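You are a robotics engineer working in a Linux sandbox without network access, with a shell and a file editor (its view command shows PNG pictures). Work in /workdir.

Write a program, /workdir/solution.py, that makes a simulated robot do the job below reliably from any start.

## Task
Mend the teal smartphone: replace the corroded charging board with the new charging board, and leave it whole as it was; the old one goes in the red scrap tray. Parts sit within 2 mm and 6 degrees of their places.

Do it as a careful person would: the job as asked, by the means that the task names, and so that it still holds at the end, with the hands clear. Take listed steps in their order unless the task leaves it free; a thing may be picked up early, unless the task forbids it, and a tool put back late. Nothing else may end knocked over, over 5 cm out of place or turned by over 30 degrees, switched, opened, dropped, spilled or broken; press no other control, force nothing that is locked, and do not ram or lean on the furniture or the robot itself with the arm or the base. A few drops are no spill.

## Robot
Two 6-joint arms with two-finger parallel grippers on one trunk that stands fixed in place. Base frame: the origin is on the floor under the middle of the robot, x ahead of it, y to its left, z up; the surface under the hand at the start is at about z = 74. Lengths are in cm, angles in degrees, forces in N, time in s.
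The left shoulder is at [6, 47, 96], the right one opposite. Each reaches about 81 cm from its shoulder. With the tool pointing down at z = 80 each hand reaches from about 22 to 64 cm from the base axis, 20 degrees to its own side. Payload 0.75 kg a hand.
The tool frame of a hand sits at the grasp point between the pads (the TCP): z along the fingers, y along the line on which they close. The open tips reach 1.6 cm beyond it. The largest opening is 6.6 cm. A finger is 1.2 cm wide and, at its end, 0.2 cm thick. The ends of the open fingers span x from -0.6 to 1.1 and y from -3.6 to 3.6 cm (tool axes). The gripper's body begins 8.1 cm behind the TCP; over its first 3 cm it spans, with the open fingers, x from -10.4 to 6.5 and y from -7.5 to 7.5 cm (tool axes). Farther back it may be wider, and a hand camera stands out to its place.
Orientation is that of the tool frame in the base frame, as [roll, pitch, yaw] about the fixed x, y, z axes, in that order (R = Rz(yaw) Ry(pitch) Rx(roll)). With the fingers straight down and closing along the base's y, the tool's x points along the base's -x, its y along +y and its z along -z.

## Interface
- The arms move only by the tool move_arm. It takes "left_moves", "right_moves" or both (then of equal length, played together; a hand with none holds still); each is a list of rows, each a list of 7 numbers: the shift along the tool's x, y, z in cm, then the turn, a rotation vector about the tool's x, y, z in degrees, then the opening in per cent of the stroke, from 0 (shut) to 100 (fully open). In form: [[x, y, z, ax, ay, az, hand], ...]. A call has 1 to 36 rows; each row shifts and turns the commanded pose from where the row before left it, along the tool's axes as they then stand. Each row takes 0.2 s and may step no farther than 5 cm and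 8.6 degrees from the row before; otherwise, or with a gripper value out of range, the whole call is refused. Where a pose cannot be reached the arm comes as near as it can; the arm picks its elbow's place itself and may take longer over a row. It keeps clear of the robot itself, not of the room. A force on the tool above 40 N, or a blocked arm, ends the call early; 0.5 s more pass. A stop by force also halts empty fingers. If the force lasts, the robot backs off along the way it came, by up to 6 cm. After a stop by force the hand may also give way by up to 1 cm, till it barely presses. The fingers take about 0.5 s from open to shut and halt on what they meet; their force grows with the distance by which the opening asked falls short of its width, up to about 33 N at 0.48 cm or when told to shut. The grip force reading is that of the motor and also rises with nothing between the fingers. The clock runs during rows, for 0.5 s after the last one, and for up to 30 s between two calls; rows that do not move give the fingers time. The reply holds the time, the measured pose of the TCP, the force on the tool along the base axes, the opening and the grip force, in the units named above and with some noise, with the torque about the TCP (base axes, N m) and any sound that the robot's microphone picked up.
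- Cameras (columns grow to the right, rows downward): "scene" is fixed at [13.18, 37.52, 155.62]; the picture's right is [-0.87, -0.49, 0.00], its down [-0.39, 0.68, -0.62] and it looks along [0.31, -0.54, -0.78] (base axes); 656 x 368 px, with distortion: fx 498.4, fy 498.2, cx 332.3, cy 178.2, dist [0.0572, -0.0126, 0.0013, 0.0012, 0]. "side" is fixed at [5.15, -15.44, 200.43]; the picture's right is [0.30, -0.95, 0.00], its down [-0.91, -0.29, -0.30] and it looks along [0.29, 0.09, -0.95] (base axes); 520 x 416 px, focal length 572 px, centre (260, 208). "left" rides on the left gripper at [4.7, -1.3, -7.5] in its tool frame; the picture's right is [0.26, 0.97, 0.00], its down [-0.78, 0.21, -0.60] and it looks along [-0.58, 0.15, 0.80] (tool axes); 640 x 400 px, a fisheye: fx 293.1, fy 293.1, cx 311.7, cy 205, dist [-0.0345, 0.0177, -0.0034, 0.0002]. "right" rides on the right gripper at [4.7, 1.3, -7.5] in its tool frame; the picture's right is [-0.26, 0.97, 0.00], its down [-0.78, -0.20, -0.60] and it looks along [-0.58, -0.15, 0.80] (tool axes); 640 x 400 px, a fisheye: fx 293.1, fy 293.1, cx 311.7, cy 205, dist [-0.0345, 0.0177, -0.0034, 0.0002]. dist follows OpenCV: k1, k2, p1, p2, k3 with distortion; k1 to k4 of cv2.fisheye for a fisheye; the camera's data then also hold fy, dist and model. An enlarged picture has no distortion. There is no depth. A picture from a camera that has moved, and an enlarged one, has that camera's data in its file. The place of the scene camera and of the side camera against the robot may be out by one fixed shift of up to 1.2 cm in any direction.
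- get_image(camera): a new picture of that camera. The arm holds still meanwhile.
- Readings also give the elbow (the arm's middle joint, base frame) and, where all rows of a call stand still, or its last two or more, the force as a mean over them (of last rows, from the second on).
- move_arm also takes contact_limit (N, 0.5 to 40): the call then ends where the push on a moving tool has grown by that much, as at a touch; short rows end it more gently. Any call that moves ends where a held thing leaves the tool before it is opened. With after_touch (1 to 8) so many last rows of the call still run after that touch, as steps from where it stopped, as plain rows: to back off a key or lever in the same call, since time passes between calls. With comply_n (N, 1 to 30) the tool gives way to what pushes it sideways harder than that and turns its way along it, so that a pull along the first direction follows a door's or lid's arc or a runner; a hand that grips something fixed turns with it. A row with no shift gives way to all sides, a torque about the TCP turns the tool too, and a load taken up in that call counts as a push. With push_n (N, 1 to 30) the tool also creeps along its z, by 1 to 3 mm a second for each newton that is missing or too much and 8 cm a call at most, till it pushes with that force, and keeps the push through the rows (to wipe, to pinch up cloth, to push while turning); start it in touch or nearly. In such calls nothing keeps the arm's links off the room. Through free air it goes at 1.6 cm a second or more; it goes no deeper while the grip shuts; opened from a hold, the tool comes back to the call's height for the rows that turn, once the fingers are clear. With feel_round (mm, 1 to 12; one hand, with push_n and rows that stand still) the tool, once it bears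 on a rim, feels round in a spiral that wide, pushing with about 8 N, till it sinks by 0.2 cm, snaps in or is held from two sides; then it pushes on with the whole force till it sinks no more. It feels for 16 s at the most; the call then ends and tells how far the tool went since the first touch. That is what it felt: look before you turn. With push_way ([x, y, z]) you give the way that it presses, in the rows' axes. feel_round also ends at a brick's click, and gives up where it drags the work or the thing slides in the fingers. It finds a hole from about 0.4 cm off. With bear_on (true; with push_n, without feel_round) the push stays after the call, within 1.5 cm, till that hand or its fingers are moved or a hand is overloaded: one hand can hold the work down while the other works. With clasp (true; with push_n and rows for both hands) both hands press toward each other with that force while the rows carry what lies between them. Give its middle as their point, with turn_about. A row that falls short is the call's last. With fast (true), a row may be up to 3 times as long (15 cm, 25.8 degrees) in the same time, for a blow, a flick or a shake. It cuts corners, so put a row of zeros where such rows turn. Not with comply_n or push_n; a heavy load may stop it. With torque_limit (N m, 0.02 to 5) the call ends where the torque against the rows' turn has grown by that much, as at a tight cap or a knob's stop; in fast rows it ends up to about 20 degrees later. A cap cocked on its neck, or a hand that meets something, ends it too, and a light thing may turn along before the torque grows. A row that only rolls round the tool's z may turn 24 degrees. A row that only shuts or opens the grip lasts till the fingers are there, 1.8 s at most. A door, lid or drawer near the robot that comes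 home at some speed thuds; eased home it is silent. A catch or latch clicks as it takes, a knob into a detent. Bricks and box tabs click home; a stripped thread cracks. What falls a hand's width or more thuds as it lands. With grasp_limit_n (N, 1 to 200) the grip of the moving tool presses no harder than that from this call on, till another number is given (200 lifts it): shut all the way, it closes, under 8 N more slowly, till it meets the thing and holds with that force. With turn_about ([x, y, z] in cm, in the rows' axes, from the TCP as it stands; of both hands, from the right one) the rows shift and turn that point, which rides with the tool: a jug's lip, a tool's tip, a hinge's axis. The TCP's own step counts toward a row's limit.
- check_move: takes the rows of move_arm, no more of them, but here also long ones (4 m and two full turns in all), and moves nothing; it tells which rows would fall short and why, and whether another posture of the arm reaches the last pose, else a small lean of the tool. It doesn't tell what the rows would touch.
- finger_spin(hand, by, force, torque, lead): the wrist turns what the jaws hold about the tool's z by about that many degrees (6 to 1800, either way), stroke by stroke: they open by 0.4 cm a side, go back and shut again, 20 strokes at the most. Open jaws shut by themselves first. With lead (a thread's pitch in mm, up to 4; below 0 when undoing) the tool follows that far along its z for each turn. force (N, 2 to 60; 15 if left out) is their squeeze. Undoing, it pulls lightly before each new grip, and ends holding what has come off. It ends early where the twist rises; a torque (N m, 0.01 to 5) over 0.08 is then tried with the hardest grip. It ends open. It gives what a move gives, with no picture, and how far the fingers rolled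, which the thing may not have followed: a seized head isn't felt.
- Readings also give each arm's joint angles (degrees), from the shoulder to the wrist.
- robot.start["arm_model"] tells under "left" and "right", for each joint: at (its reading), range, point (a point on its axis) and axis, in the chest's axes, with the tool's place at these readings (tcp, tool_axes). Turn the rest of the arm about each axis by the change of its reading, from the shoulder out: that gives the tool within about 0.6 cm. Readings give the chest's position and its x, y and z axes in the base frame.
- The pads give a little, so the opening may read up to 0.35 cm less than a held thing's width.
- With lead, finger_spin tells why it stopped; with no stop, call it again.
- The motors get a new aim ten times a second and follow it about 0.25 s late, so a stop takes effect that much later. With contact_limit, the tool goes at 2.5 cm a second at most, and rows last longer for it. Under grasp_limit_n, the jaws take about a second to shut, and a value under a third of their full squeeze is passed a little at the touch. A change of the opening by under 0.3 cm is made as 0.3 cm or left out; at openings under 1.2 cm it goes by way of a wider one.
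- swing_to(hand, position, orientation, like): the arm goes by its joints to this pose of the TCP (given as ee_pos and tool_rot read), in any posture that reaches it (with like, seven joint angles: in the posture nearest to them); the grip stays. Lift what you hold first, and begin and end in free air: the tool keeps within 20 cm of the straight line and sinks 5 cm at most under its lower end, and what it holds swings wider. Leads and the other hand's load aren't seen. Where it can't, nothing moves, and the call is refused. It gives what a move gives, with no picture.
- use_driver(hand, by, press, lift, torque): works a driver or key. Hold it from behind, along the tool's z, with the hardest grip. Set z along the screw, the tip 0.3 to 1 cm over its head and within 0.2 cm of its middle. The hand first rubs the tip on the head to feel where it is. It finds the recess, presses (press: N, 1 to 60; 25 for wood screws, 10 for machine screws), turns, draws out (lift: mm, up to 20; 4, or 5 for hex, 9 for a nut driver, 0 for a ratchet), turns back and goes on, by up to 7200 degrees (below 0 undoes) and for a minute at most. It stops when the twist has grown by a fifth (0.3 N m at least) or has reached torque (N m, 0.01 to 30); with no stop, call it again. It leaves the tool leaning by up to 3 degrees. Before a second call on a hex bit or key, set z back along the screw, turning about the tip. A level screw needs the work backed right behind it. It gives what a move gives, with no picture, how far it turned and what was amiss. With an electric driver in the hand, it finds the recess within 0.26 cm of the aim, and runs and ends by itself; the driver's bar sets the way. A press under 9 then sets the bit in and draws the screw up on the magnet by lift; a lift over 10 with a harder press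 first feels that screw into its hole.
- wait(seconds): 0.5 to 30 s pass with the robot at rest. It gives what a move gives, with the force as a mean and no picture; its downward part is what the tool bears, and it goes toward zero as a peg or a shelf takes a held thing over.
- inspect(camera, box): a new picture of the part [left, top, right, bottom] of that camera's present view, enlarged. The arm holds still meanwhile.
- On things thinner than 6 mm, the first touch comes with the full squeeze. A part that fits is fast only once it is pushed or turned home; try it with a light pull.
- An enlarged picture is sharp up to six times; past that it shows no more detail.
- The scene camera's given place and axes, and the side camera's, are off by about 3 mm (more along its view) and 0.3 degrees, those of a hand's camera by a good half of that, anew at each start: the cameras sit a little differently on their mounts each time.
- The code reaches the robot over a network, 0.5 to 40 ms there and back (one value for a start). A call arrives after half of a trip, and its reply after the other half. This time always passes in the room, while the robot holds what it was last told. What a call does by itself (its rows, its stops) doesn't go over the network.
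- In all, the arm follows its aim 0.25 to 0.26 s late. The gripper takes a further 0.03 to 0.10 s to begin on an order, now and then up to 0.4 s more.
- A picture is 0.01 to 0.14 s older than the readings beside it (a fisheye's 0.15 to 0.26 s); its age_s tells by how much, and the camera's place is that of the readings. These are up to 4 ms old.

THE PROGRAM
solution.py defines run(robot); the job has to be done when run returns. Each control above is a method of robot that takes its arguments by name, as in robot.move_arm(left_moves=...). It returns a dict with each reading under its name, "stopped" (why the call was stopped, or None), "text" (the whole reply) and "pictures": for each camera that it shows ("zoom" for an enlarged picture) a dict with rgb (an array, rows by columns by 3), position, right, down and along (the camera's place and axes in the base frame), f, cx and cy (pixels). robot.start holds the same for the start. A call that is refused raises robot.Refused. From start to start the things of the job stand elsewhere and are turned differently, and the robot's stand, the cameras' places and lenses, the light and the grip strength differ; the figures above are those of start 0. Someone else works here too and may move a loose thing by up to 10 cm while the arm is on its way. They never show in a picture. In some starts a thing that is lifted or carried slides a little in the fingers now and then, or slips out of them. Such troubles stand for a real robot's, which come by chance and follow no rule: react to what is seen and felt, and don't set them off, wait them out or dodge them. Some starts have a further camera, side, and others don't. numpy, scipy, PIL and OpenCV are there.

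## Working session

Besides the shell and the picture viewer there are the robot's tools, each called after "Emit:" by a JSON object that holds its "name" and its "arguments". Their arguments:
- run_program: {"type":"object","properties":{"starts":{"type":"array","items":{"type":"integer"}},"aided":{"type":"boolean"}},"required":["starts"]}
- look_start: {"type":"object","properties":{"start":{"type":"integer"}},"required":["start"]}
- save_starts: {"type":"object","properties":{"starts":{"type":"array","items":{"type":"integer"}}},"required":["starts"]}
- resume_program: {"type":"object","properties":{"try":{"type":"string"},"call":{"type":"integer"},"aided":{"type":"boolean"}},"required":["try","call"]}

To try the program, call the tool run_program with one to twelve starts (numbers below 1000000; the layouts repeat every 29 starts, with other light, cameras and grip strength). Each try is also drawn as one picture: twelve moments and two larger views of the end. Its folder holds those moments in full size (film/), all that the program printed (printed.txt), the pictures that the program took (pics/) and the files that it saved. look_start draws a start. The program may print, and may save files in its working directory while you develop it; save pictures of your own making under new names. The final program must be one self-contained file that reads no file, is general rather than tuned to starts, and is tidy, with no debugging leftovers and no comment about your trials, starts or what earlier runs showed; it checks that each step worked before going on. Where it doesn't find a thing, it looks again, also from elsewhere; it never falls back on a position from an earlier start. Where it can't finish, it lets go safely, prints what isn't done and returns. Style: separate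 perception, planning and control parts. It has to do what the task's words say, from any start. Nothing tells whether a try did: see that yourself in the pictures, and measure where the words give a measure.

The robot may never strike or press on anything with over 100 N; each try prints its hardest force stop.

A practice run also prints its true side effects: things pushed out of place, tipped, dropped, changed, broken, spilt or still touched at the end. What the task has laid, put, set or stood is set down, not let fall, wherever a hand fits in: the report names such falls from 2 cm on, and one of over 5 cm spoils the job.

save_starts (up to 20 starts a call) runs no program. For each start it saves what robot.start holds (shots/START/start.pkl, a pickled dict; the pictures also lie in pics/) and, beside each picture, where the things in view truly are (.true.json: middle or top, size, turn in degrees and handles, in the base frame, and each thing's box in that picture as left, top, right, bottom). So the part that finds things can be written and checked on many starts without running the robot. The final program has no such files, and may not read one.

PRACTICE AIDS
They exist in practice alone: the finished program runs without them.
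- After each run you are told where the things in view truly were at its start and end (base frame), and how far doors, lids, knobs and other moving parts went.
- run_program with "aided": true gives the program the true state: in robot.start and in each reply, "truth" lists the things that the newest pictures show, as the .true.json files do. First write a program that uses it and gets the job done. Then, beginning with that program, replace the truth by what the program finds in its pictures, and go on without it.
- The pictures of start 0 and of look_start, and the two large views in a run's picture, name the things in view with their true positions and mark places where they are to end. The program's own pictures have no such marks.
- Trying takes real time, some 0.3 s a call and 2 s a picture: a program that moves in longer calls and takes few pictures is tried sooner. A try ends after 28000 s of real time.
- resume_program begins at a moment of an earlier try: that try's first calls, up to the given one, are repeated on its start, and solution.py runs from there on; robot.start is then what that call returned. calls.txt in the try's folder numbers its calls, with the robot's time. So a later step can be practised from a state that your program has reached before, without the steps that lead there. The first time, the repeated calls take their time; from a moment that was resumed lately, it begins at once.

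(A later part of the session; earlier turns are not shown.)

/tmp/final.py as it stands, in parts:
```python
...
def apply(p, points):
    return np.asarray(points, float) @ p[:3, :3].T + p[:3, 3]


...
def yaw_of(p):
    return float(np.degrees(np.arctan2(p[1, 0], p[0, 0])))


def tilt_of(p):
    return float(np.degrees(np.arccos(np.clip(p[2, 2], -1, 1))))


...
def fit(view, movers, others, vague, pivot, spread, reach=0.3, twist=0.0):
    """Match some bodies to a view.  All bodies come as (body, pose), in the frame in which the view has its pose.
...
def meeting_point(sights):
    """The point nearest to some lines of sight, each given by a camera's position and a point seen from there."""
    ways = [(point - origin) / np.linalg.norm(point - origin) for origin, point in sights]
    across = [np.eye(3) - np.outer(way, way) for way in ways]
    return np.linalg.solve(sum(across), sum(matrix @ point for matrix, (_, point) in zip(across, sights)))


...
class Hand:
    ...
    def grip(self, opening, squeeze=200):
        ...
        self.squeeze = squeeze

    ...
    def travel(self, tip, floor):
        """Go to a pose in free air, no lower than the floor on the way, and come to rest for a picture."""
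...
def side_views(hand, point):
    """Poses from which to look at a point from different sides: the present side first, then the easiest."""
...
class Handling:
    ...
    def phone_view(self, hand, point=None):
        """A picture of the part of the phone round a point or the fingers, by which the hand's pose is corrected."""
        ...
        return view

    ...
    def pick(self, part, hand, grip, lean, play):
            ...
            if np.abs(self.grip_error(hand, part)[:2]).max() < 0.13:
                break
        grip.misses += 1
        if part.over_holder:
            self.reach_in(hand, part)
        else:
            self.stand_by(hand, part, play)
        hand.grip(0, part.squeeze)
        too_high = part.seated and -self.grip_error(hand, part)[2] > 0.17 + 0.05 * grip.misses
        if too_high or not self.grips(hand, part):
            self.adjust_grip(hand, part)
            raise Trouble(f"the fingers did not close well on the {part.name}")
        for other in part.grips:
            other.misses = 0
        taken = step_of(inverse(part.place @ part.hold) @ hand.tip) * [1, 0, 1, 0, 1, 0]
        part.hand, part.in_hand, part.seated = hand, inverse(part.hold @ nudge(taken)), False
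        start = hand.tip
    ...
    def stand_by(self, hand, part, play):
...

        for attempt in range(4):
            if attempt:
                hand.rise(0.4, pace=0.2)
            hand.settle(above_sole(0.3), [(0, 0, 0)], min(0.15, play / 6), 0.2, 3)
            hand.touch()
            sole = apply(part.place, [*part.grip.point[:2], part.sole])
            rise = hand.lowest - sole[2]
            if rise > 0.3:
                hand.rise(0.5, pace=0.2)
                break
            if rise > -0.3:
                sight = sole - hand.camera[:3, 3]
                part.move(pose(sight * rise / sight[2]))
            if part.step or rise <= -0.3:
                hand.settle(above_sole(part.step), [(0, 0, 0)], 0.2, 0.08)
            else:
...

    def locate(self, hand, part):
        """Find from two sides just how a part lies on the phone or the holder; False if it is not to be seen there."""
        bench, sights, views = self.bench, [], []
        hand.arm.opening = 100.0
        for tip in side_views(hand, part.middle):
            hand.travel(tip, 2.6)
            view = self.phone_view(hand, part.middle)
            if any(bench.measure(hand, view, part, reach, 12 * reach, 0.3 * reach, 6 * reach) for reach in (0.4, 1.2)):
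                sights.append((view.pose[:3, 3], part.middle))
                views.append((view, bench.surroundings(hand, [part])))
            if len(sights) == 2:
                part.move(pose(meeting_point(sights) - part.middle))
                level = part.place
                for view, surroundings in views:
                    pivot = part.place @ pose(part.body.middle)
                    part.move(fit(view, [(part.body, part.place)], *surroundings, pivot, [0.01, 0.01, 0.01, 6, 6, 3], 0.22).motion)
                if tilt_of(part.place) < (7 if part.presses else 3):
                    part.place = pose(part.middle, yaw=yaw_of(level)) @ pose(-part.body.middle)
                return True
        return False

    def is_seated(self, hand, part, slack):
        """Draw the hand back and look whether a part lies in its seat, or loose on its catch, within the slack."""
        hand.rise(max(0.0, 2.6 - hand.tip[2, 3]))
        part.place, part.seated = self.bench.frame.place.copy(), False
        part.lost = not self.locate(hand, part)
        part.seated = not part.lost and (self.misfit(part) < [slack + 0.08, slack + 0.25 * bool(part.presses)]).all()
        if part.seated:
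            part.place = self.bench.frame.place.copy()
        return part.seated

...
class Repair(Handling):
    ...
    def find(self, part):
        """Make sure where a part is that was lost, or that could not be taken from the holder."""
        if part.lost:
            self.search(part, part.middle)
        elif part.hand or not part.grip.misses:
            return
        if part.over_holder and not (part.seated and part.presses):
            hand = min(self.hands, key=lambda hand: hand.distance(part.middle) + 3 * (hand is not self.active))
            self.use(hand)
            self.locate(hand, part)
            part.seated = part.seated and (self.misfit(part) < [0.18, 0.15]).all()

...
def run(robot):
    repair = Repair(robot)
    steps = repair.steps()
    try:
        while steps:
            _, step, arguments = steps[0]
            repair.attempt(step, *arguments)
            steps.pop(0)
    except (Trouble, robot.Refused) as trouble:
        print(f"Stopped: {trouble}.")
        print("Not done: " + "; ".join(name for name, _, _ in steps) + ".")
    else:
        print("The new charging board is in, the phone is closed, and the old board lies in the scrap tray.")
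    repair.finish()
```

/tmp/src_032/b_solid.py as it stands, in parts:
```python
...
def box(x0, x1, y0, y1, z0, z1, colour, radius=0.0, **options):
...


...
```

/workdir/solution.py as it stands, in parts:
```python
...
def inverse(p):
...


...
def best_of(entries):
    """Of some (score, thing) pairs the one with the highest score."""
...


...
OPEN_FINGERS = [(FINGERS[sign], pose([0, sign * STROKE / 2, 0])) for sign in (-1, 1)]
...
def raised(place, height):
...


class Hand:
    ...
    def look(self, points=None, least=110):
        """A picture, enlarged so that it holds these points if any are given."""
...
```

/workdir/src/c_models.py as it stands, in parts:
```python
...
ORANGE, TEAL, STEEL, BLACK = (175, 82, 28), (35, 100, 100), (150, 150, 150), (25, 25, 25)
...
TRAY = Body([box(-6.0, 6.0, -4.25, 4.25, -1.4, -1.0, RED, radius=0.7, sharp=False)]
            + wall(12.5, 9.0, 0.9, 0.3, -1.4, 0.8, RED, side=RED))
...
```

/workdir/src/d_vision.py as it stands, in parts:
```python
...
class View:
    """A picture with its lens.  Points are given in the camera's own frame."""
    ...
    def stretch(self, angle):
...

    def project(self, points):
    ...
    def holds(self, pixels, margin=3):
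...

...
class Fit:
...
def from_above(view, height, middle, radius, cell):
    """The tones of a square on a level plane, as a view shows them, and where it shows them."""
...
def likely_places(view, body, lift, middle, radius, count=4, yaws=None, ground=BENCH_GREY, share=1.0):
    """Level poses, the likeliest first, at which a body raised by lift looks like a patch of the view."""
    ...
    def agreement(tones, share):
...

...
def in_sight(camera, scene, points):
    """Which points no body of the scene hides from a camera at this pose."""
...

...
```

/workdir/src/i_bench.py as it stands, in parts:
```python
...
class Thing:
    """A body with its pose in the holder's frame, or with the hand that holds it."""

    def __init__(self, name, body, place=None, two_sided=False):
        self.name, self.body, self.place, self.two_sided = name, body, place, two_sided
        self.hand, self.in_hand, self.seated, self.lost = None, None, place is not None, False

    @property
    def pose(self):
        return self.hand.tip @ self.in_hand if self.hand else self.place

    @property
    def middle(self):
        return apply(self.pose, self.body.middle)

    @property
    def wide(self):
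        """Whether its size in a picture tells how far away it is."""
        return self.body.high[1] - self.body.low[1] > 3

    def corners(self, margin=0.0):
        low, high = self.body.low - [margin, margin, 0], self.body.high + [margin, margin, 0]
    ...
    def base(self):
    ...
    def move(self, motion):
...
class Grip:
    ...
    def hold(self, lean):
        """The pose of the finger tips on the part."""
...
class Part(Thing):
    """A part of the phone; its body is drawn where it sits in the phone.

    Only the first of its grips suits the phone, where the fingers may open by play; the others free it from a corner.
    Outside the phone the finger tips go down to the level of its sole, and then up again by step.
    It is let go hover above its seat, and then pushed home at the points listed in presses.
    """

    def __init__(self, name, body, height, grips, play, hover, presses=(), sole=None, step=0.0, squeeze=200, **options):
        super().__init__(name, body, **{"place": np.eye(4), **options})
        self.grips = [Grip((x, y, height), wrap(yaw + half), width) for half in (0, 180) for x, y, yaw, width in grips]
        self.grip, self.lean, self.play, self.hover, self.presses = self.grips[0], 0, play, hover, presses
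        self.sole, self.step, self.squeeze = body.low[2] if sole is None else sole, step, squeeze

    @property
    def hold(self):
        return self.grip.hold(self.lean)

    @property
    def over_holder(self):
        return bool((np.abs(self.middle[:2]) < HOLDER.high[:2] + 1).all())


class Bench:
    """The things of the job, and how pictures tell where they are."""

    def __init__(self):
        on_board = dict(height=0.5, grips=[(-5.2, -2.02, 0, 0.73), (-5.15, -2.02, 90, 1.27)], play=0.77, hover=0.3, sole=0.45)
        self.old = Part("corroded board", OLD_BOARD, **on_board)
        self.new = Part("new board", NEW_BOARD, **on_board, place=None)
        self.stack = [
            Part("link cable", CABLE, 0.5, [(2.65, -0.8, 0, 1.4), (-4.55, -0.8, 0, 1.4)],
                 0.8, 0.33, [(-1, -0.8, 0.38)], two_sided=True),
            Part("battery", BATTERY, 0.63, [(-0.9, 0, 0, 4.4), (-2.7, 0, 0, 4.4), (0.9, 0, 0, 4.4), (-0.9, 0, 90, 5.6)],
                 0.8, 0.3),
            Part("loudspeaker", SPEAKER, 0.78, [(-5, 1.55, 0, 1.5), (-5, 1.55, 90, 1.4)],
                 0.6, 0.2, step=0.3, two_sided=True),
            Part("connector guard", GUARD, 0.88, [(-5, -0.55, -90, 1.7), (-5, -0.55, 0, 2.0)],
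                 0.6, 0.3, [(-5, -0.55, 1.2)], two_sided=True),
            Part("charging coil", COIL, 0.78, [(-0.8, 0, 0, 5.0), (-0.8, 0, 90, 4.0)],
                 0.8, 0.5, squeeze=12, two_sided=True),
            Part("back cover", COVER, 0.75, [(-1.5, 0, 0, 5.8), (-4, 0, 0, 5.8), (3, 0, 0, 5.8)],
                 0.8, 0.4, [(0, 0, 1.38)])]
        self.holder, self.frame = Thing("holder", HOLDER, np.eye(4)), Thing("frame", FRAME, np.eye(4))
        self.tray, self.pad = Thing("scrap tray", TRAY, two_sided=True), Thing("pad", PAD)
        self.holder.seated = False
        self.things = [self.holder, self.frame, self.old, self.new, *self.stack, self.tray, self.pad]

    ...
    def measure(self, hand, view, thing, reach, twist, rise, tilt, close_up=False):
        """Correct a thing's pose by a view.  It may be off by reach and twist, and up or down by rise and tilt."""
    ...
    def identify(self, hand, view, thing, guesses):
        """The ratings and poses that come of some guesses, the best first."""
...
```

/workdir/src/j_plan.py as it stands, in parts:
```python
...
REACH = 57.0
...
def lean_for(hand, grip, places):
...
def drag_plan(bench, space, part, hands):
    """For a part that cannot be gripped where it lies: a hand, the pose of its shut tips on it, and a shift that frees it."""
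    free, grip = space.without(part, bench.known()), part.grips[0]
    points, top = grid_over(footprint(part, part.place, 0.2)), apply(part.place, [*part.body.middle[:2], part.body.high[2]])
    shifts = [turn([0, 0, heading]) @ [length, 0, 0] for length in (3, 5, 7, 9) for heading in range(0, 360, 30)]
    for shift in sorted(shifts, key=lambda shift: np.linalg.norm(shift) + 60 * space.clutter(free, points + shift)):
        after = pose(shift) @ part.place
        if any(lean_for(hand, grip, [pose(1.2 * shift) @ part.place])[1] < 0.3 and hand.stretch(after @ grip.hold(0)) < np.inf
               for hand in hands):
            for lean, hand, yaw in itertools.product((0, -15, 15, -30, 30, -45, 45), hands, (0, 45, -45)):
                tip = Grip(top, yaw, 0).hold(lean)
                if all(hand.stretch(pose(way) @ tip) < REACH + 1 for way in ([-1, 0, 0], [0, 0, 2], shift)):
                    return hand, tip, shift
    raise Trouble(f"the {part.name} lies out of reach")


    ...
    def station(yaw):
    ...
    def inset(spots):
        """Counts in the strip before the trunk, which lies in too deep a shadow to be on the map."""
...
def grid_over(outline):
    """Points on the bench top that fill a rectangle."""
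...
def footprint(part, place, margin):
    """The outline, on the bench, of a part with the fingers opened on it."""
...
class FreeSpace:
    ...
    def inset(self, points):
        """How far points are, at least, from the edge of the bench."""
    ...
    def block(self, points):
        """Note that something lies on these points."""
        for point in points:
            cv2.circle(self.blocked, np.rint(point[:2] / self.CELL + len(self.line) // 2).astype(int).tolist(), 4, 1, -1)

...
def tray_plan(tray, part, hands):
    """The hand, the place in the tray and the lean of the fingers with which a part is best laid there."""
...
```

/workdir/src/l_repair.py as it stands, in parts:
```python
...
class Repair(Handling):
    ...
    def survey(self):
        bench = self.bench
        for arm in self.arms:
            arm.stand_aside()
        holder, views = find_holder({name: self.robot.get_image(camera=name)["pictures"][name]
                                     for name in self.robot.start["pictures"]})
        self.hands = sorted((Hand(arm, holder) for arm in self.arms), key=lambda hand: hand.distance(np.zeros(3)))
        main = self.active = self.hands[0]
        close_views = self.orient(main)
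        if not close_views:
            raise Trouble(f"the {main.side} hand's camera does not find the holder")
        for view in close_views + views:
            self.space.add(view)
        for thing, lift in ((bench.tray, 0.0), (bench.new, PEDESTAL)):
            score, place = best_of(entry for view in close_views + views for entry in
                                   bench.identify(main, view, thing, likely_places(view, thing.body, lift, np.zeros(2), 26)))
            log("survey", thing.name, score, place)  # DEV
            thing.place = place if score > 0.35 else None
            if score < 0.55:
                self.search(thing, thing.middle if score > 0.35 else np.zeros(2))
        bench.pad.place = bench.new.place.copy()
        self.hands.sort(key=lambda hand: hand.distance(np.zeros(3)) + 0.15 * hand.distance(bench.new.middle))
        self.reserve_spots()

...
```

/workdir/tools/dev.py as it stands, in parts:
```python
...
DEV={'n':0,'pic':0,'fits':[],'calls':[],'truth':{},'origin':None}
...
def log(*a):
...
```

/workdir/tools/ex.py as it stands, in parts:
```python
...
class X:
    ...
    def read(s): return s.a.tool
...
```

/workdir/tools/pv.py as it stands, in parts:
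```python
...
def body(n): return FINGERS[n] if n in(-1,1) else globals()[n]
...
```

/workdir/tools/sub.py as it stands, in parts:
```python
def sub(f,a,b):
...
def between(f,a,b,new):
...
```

View /workdir/view/a.png

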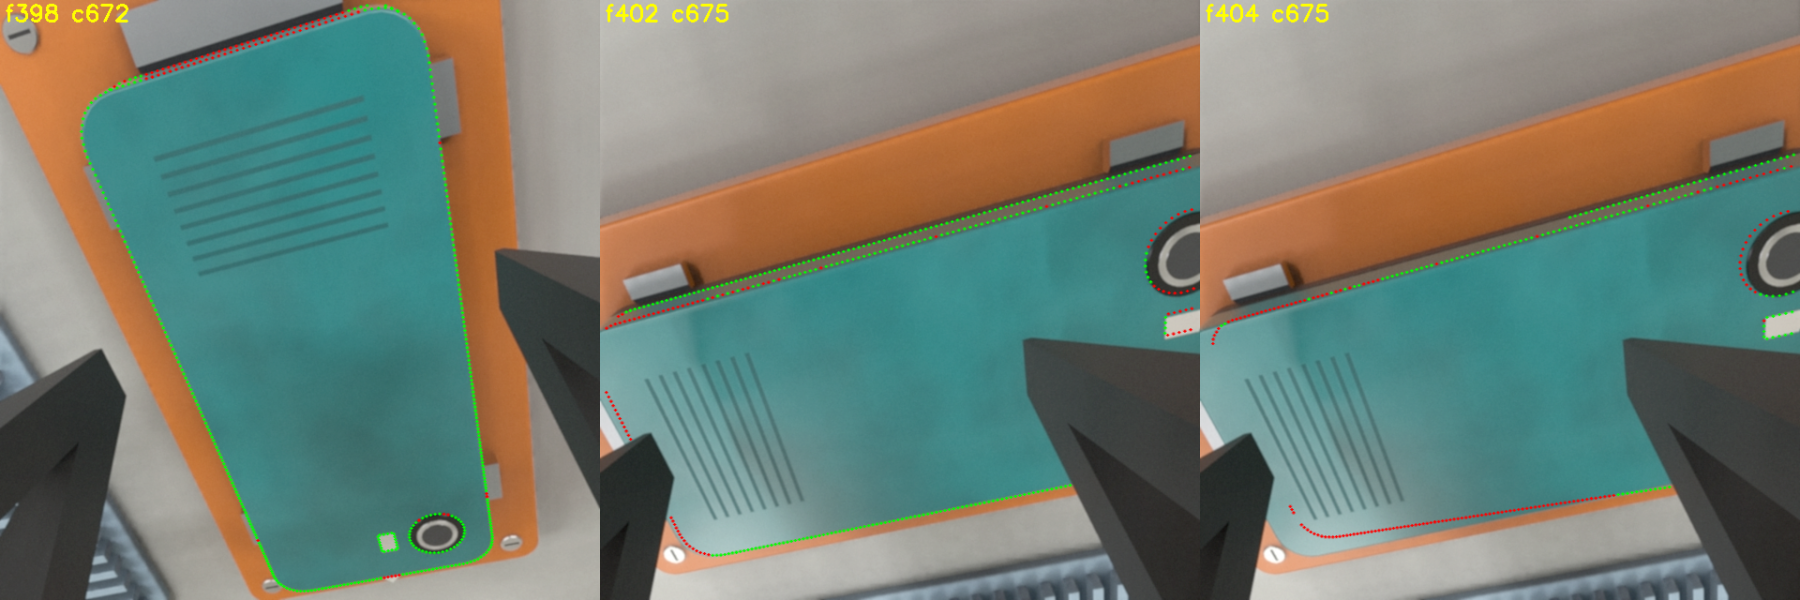

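```bash
cd /workdir && python3 - <<'E'
exec(open('tools/sub.py').read())
between('k_handling.py','    def locate(self, hand, part):','    def is_seated(','''    def locate(self, hand, part):
        """Find from its sides just how a part lies on the phone or the holder; False if it is not to be seen there."""
        bench, sightings = self.bench, []
        guess = part.place  # DEV
        hand.arm.opening = 100.0
        for tip in side_views(hand, part.middle):
            hand.travel(tip, 2.6)
            view = self.phone_view(hand, part.middle)
            if any(bench.measure(hand, view, part, reach, 12 * reach, 0.3 * reach, 6 * reach) for reach in (0.4, 1.2)):
                sightings.append((view, part.middle, bench.surroundings(hand, [part])))
            log("side", yaw_of(tip), len(sightings), part.middle - apply(guess, part.body.middle), yaw_of(part.place), tilt_of(part.place))  # DEV
            if len(sightings) == part.sides:
                triangulate(part, sightings)
                return True
        return False

''')
sub('i_bench.py','''class Bench:
''','''def triangulate(part, sightings):
    """Correct a part's pose by all the views that showed it, each with where it showed its middle and what else."""
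    if len(sightings) > 1:
        part.move(pose(meeting_point([(view.pose[:3, 3], middle) for view, middle, _ in sightings]) - part.middle))
    heading = yaw_of(part.place)
    for view, _, surroundings in sightings:
        pivot = part.place @ pose(part.body.middle)
        result = fit(view, [(part.body, part.place)], *surroundings, pivot, [0.01, 0.01, 0.01, 6, 6, 3], 0.22)
        if result.support > 0.45:
            part.move(result.motion)
    if tilt_of(part.place) < (7 if part.presses else 3.5):
        part.place = pose(part.middle, yaw=heading) @ pose(-part.body.middle)


class Bench:
''')
sub('i_bench.py','''    It is let go hover above its seat, and then pushed home at the points listed in presses.
    """

    def __init__(self, name, body, height, grips, play, hover, presses=(), sole=None, step=0.0, squeeze=200, **options):
''','''    It is let go hover above its seat, looked at from so many sides, and pushed home at the points listed in presses.
    """

    def __init__(self, name, body, height, grips, play, hover, presses=(), sole=None, step=0.0, squeeze=200, sides=2,
                 **options):
''')
sub('i_bench.py','''        self.sole, self.step, self.squeeze = body.low[2] if sole is None else sole, step, squeeze
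''','''        self.sole, self.step, self.squeeze, self.sides = body.low[2] if sole is None else sole, step, squeeze, sides
''')
sub('i_bench.py','''0.8, 0.4, [(0, 0, 1.38)])]''','''0.8, 0.4, [(0, 0, 1.38)], sides=1)]''')
sub('i_bench.py','''    @property
    def over_holder(self):''','''    @property
    def misses(self):
        """How often the fingers have come for it since they last took it."""
        return sum(grip.misses for grip in self.grips)

    @property
    def over_holder(self):''')
sub('k_handling.py','if rise > 0.3:','if rise > 0.25 + 0.07 * part.misses:')
sub('k_handling.py','> 0.17 + 0.05 * grip.misses','> 0.17 + 0.05 * part.misses')
sub('l_repair.py','elif part.hand or not part.grip.misses:','elif part.hand or not part.misses:')
sub('z_run.py','''    except (Trouble, robot.Refused) as trouble:
        print(f"Stopped''','''    except Exception as trouble:
        print(f"Stopped''')
E
tools/final.sh /tmp/final.py; python3 tools/names.py /tmp/final.py | grep -v "unused local"; awk 'length>125' /tmp/final.py | cut -c1-140; wc /tmp/final.py
```

```text
unused globals ['STOP_GREY', 'finger', 'run']
attrs never read set()
long lines 4 max 133
    depth, colour, which = np.full(len(rays), np.inf), np.tile(np.array(ground, float), (len(rays), 1)), np.full(len(rays), -1)
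    tones, seen = from_above(view, 0.75 * body.high[2] + 0.25 * body.low[2] + lift, middle, 1.42 * radius + size.max() / 2, cell)
    return max((agreement(drawn, share) - agreement(bare, share)) / (1 - 0.7 * agreement(bare, share)) for share in (0.5, 0.15))
        on_board = dict(height=0.5, grips=[(-5.2, -2.02, 0, 0.73), (-5.15, -2.02, 90, 1.27)], play=0.77, hover=0.3, sole=0.45)
        loose = [thing for thing in rest if isinstance(thing, Part) and not thing.seated and (thing.hand or thing.over_holder)]
    """For a part that cannot be gripped where it lies: a hand, the pose of its shut tips on it, and a shift that frees it."""
        if any(lean_for(hand, grip, [pose(1.2 * shift) @ part.place])[1] < 0.3 and hand.stretch(after @ grip.hold(0)) < np.inf
            seen = hand.lens.holds(hand.lens.project(local), 30) & in_sight(hand.mount, OPEN_FINGERS, apply(hand.mount, local))
            stations.append((hand, tip, quality, (1.0 if hand is hands[0] else 0.4) * (1.0 if (yaw, lean) == stances[0] else 0.8)))
            if score > best[0] and hand.stretch(option) < REACH + 1 and space.inset(option[:2, 3]) > min(5, space.inset(tip[:2, 3])):
                if score > 0.15 and best[0] < 0.62 and len(spots) < 3 and all(np.linalg.norm(spot - old) > 1 for old in spots):
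            found = part.seated and part.presses or bench.measure(hand, view, part, 0.4 * reach, 5 * reach, 0.1 * reach, 1.5 * reach)
            if part.hand in takers and part.grip is grip and all(part.hand.stretch(goal @ part.hold) < REACH + 2 for goal in goals):
  1984  12221 101966 /tmp/final.py
```

```bash
cd /workdir && grep -n '.\{121,\}' src/*.py | grep -v "# DEV"
```

```text
src/c_models.py:27:SPEAKER = Body([box(-5.7, -4.3, 0.8, 2.3, 0.45, 1.14, BLACK), box(-5.45, -4.55, 1.05, 2.05, 1.14, 1.15, (120, 120, 120))])
src/c_models.py:32:PAD = Body([box(-7.2, -2.8, -3.8, 3.8, -0.8, -0.6, PAD_BLUE, radius=0.4), box(-6.0, -4.0, -1.75, 1.75, -0.6, 0.3, PAD_BLUE)])
src/c_models.py:41:                 box(-5.9, -5.18, -0.44, 0.44, 0.45, 0.74, shell, radius=0.1), box(-4.8, -4.3, -1.4, -0.2, 0.44, 0.46, GOLD)]
src/d_vision.py:68:    return View(robot.inspect(camera=camera, box=[int(v) for v in np.r_[middle - half, middle + half]])["pictures"]["zoom"])
src/d_vision.py:73:    depth, colour, which = np.full(len(rays), np.inf), np.tile(np.array(ground, float), (len(rays), 1)), np.full(len(rays), -1)
src/d_vision.py:250:    tones, seen = from_above(view, 0.75 * body.high[2] + 0.25 * body.low[2] + lift, middle, 1.42 * radius + size.max() / 2, cell)
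src/d_vision.py:293:    return max((agreement(drawn, share) - agreement(bare, share)) / (1 - 0.7 * agreement(bare, share)) for share in (0.5, 0.15))
src/d_vision.py:308:    outside = np.maximum(np.abs(line + middle[0])[None] - HOLDER.high[0], np.abs(line + middle[1])[:, None] - HOLDER.high[1])
src/i_bench.py:101:        on_board = dict(height=0.5, grips=[(-5.2, -2.02, 0, 0.73), (-5.15, -2.02, 90, 1.27)], play=0.77, hover=0.3, sole=0.45)
src/i_bench.py:134:        loose = [thing for thing in rest if isinstance(thing, Part) and not thing.seated and (thing.hand or thing.over_holder)]
src/i_bench.py:192:        scene = [(other.body, pose(-eye) @ other.pose) for other in self.known() if other is not thing and not other.hand]
src/j_plan.py:8:    """The least lean with which a hand reaches all the poses tips(lean) at ease, and by how much it then overreaches."""
src/j_plan.py:36:    """How hard it is to take a part so that one of the takers brings it to the goals, and the hand, grip, lean and play."""
src/j_plan.py:51:    """For a part that cannot be gripped where it lies: a hand, the pose of its shut tips on it, and a shift that frees it."""
src/j_plan.py:53:    points, top = grid_over(footprint(part, part.place, 0.2)), apply(part.place, [*part.body.middle[:2], part.body.high[2]])
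src/j_plan.py:57:        if any(lean_for(hand, grip, [pose(1.2 * shift) @ part.place])[1] < 0.3 and hand.stretch(after @ grip.hold(0)) < np.inf
src/j_plan.py:108:            seen = hand.lens.holds(hand.lens.project(local), 30) & in_sight(hand.mount, OPEN_FINGERS, apply(hand.mount, local))
src/j_plan.py:110:            stations.append((hand, tip, quality, (1.0 if hand is hands[0] else 0.4) * (1.0 if (yaw, lean) == stances[0] else 0.8)))
src/j_plan.py:113:        hand, tip, quality, _ = next((station for station in ranked if station[0].stretch(station[1]) < np.inf), [None] * 4)
src/j_plan.py:137:            if score > best[0] and hand.stretch(option) < REACH + 1 and space.inset(option[:2, 3]) > min(5, space.inset(tip[:2, 3])):
src/j_plan.py:175:            cv2.circle(self.blocked, np.rint(point[:2] / self.CELL + len(self.line) // 2).astype(int).tolist(), 4, 1, -1)
src/j_plan.py:236:                    cost = 0.5 * np.hypot(x, y) + abs(yaw) / 60 + (lean / 10) ** 2 + 5 * excess + 8 * (hand is not hands[0])
src/k_handling.py:77:                if score > 0.15 and best[0] < 0.62 and len(spots) < 3 and all(np.linalg.norm(spot - old) > 1 for old in spots):
src/k_handling.py:103:            found = part.seated and part.presses or bench.measure(hand, view, part, 0.4 * reach, 5 * reach, 0.1 * reach, 1.5 * reach)
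src/k_handling.py:297:            self.bench.measure(hand, hand.look(apply(part.pose, part.corners(0.7))), part, 0.5, 5, 0.3, 1.0, close_up=True)
src/k_handling.py:329:            points, goal = apply(part.in_hand, part.base()), raised(bench.frame.place, part.hover) @ inverse(part.in_hand)
src/l_repair.py:31:                                   bench.identify(main, view, thing, likely_places(view, thing.body, lift, np.zeros(2), 26)))
src/l_repair.py:42:        if lean_for(main, grip, [bench.new.place])[1] > 1.5 or tray_plan(bench.tray, bench.old, self.hands)[0] is not main:
src/l_repair.py:107:            if part.hand in takers and part.grip is grip and all(part.hand.stretch(goal @ part.hold) < REACH + 2 for goal in goals):
src/l_repair.py:125:        if not part.hand and (np.abs(apply(inverse(tray.place) @ part.place, part.base())[:, :2]) < TRAY.high[:2]).all():
```

```bash
cd /workdir && cp -r src /tmp/src_039 && python3 - <<'E'
exec(open('tools/sub.py').read())
sub('c_models.py','0.45, 1.14, BLACK), box(-5.45,','0.45, 1.14, BLACK),\n                box(-5.45,')
sub('c_models.py','radius=0.4), box(-6.0, -4.0,','radius=0.4),\n            box(-6.0, -4.0,')
sub('c_models.py','shell, radius=0.1), box(-4.8,','shell, radius=0.1),\n                 box(-4.8,')
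sub('d_vision.py','''    return View(robot.inspect(camera=camera, box=[int(v) for v in np.r_[middle - half, middle + half]])["pictures"]["zoom"])''',
'''    square = [int(v) for v in np.r_[middle - half, middle + half]]
    return View(robot.inspect(camera=camera, box=square)["pictures"]["zoom"])''')
sub('d_vision.py','''    depth, colour, which = np.full(len(rays), np.inf), np.tile(np.array(ground, float), (len(rays), 1)), np.full(len(rays), -1)''',
'''    depth, which = np.full(len(rays), np.inf), np.full(len(rays), -1)
    colour = np.tile(np.array(ground, float), (len(rays), 1))''')
sub('d_vision.py','''    tones, seen = from_above(view, 0.75 * body.high[2] + 0.25 * body.low[2] + lift, middle, 1.42 * radius + size.max() / 2, cell)''',
'''    height = 0.75 * body.high[2] + 0.25 * body.low[2] + lift
    tones, seen = from_above(view, height, middle, 1.42 * radius + size.max() / 2, cell)''')
sub('d_vision.py','''(1 - 0.7 * agreement(bare, share)) for share in (0.5, 0.15))''','''(1 - 0.7 * agreement(bare, share))
               for share in (0.5, 0.15))''')
sub('d_vision.py','''HOLDER.high[0], np.abs(line + middle[1])''','''HOLDER.high[0],
                         np.abs(line + middle[1])''')
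sub('i_bench.py','''(-5.15, -2.02, 90, 1.27)], play=0.77,''','''(-5.15, -2.02, 90, 1.27)],
                        play=0.77,''')
sub('i_bench.py','''loose = [thing for thing in rest if isinstance''','''loose = [thing for thing in rest
                 if isinstance''')
sub('i_bench.py','''pose(-eye) @ other.pose) for other in''','''pose(-eye) @ other.pose)
                 for other in''')
sub('j_plan.py','''"""The least lean with which a hand reaches all the poses tips(lean) at ease, and by how much it then overreaches."""''','''"""The least lean with which a hand reaches all the poses tips(lean) at ease, and by how much it overreaches."""''')
sub('j_plan.py','''"""How hard it is to take a part so that one of the takers brings it to the goals, and the hand, grip, lean and play."""''','''"""The cost of taking a part so that one of the takers brings it to the goals, and (hand, grip, lean, play)."""''')
sub('j_plan.py','''"""For a part that cannot be gripped where it lies: a hand, the pose of its shut tips on it, and a shift that frees it."""''','''"""For a part that cannot be gripped where it lies: a hand, the pose of its shut tips on it, and a freeing shift."""'''.replace('where it lies','as it lies'))
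sub('j_plan.py','''    points, top = grid_over(footprint(part, part.place, 0.2)), apply(part.place, [*part.body.middle[:2], part.body.high[2]])''',
'''    points = grid_over(footprint(part, part.place, 0.2))
    top = apply(part.place, [*part.body.middle[:2], part.body.high[2]])''')
sub('j_plan.py','''        after = pose(shift) @ part.place
        if any(lean_for(hand, grip, [pose(1.2 * shift) @ part.place])[1] < 0.3 and hand.stretch(after @ grip.hold(0)) < np.inf
''','''        after, beyond = pose(shift) @ part.place, pose(1.2 * shift) @ part.place
        if any(lean_for(hand, grip, [beyond])[1] < 0.3 and hand.stretch(after @ grip.hold(0)) < np.inf
''')
sub('j_plan.py','''            seen = hand.lens.holds(hand.lens.project(local), 30) & in_sight(hand.mount, OPEN_FINGERS, apply(hand.mount, local))''',
'''            seen = hand.lens.holds(hand.lens.project(local), 30)
            seen &= in_sight(hand.mount, OPEN_FINGERS, apply(hand.mount, local))''')
sub('j_plan.py','''            stations.append((hand, tip, quality, (1.0 if hand is hands[0] else 0.4) * (1.0 if (yaw, lean) == stances[0] else 0.8)))''',
'''            ease = (1.0 if hand is hands[0] else 0.4) * (1.0 if (yaw, lean) == stances[0] else 0.8)
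            stations.append((hand, tip, quality, ease))''')
sub('j_plan.py','''        hand, tip, quality, _ = next((station for station in ranked if station[0].stretch(station[1]) < np.inf), [None] * 4)
        if hand:
            yield hand, tip, np.average(points[:, :2], 0, weights * quality + 1e-12)
            weights = weights * (1 - 0.9 * quality)
''','''        for hand, tip, quality, _ in ranked:
            if hand.stretch(tip) < np.inf:
                yield hand, tip, np.average(points[:, :2], 0, weights * quality + 1e-12)
                weights = weights * (1 - 0.9 * quality)
                break
''')
sub('j_plan.py','''            if score > best[0] and hand.stretch(option) < REACH + 1 and space.inset(option[:2, 3]) > min(5, space.inset(tip[:2, 3])):''',
'''            over_bench = space.inset(option[:2, 3]) > min(5, space.inset(tip[:2, 3]))
            if score > best[0] and over_bench and hand.stretch(option) < REACH + 1:''')
sub('j_plan.py','''        for point in points:
            cv2.circle(self.blocked, np.rint(point[:2] / self.CELL + len(self.line) // 2).astype(int).tolist(), 4, 1, -1)''',
'''        for cell in np.rint(points[:, :2] / self.CELL + len(self.line) // 2).astype(int).tolist():
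            cv2.circle(self.blocked, cell, 4, 1, -1)''')
sub('j_plan.py','''                    cost = 0.5 * np.hypot(x, y) + abs(yaw) / 60 + (lean / 10) ** 2 + 5 * excess + 8 * (hand is not hands[0])
                    options.append((cost, hand, place, lean))''','''                    cost = 0.5 * np.hypot(x, y) + abs(yaw) / 60 + (lean / 10) ** 2 + 5 * excess
                    options.append((cost + 8 * (hand is not hands[0]), hand, place, lean))''')
sub('k_handling.py','''                if score > 0.15 and best[0] < 0.62 and len(spots) < 3 and all(np.linalg.norm(spot - old) > 1 for old in spots):''',
'''                new = all(np.linalg.norm(spot - old) > 1 for old in spots)
                if new and score > 0.15 and best[0] < 0.62 and len(spots) < 3:''')
sub('k_handling.py','''            found = part.seated and part.presses or bench.measure(hand, view, part, 0.4 * reach, 5 * reach, 0.1 * reach, 1.5 * reach)
''','''            latched = part.seated and part.presses
            found = latched or bench.measure(hand, view, part, 0.4 * reach, 5 * reach, 0.1 * reach, 1.5 * reach)
''')
sub('k_handling.py','''            self.bench.measure(hand, hand.look(apply(part.pose, part.corners(0.7))), part, 0.5, 5, 0.3, 1.0, close_up=True)''',
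'''            view = hand.look(apply(part.pose, part.corners(0.7)))
            self.bench.measure(hand, view, part, 0.5, 5, 0.3, 1.0, close_up=True)''')
sub('k_handling.py','''            points, goal = apply(part.in_hand, part.base()), raised(bench.frame.place, part.hover) @ inverse(part.in_hand)''',
'''            points = apply(part.in_hand, part.base())
            goal = raised(bench.frame.place, part.hover) @ inverse(part.in_hand)''')
sub('l_repair.py','''            score, place = best_of(entry for view in close_views + views for entry in
                                   bench.identify(main, view, thing, likely_places(view, thing.body, lift, np.zeros(2), 26)))
''','''            rated = []
            for view in close_views + views:
                rated += bench.identify(main, view, thing, likely_places(view, thing.body, lift, np.zeros(2), 26))
            score, place = best_of(rated)
''')
sub('l_repair.py','''        if lean_for(main, grip, [bench.new.place])[1] > 1.5 or tray_plan(bench.tray, bench.old, self.hands)[0] is not main:''',
'''        tray_hand = tray_plan(bench.tray, bench.old, self.hands)[0]
        if tray_hand is not main or lean_for(main, grip, [bench.new.place])[1] > 1.5:''')
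sub('l_repair.py','''            if part.hand in takers and part.grip is grip and all(part.hand.stretch(goal @ part.hold) < REACH + 2 for goal in goals):''',
'''            in_reach = all(part.hand.stretch(goal @ part.hold) < REACH + 2 for goal in goals)
            if part.hand in takers and part.grip is grip and in_reach:''')
sub('l_repair.py','''        if not part.hand and (np.abs(apply(inverse(tray.place) @ part.place, part.base())[:, :2]) < TRAY.high[:2]).all():
''','''        outline = apply(inverse(tray.place) @ part.place, part.base())[:, :2]
        if not part.hand and (np.abs(outline) < TRAY.high[:2]).all():
''')
E
grep -n '.\{121,\}' src/*.py | grep -v "# DEV"; tools/final.sh; python3 tools/names.py solution.py | grep -v "unused local"; grep -n "log(\|truth\|DEV" solution.py; python3 -c "exec(open('solution.py').read())"; cat src/b_solid.py | head -50
```

```text
unused globals ['STOP_GREY', 'run', 'finger']
attrs never read set()
long lines 0 max 120
313:    return np.log(colour + 18.0)
# ----------------------------------------------------------------------------- shapes

class Solid:
    """A convex solid with the edges by which it can be found.  Glossy sides turn grey when seen at a slant."""

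    def __init__(self, corners, colour, edges=(), side=None, gloss=0.0):
        planes = ConvexHull(corners).equations
        self.planes = planes[np.unique(planes.round(5), axis=0, return_index=True)[1]]
        self.corners = np.asarray(corners, float)
        self.colour = np.array(colour, float)
        self.side = 0.7 * self.colour if side is None else np.array(side, float)
        self.edges, self.gloss = list(edges), gloss


def prism(outline, z0, z1, colour, sharp=True, **options):
    low = np.c_[outline, np.full(len(outline), z0)]
    top = np.c_[outline, np.full(len(outline), z1)]
    rings = [top, low] if z1 - z0 > 0.08 else [top]
    edges = [(ring[i - 1], ring[i]) for ring in rings for i in range(len(ring))]
    return Solid(np.r_[low, top], colour, edges if sharp else (), **options)


def rounded(x0, x1, y0, y1, radius):
    corners = np.array([(x1, y1), (x0, y1), (x0, y0), (x1, y0)], float)
    if not radius:
        return corners
    signs = np.array([(1, 1), (-1, 1), (-1, -1), (1, -1)])
    return np.array([c - radius * s + radius * np.array([np.cos(a), np.sin(a)])
                     for k, (c, s) in enumerate(zip(corners, signs))
                     for a in np.radians(90 * k + np.arange(0, 91, 22.5))])


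def box(x0, x1, y0, y1, z0, z1, colour, radius=0.0, **options):
    return prism(rounded(x0, x1, y0, y1, radius), z0, z1, colour, **options)


def wall(length, width, radius, thickness, z0, z1, colour, **options):
    """A closed wall with rounded corners about the origin, as a list of solids."""
    outer, inner = (rounded(d - length / 2, length / 2 - d, d - width / 2, width / 2 - d, radius - d)
                    for d in (0, thickness))
    pieces = [prism(np.array([outer[i - 1], outer[i], inner[i], inner[i - 1]]), z0, z1, colour, **options)
              for i in range(len(outer))]
    for piece in pieces:
        piece.edges = piece.edges[1::2]
    return pieces


def disc(x, y, radius, z0, z1, colour, **options):
    angles = np.radians(np.arange(0, 360, 18))
    return prism(np.c_[x + radius * np.cos(angles), y + radius * np.sin(angles)], z0, z1, colour, **options)
```

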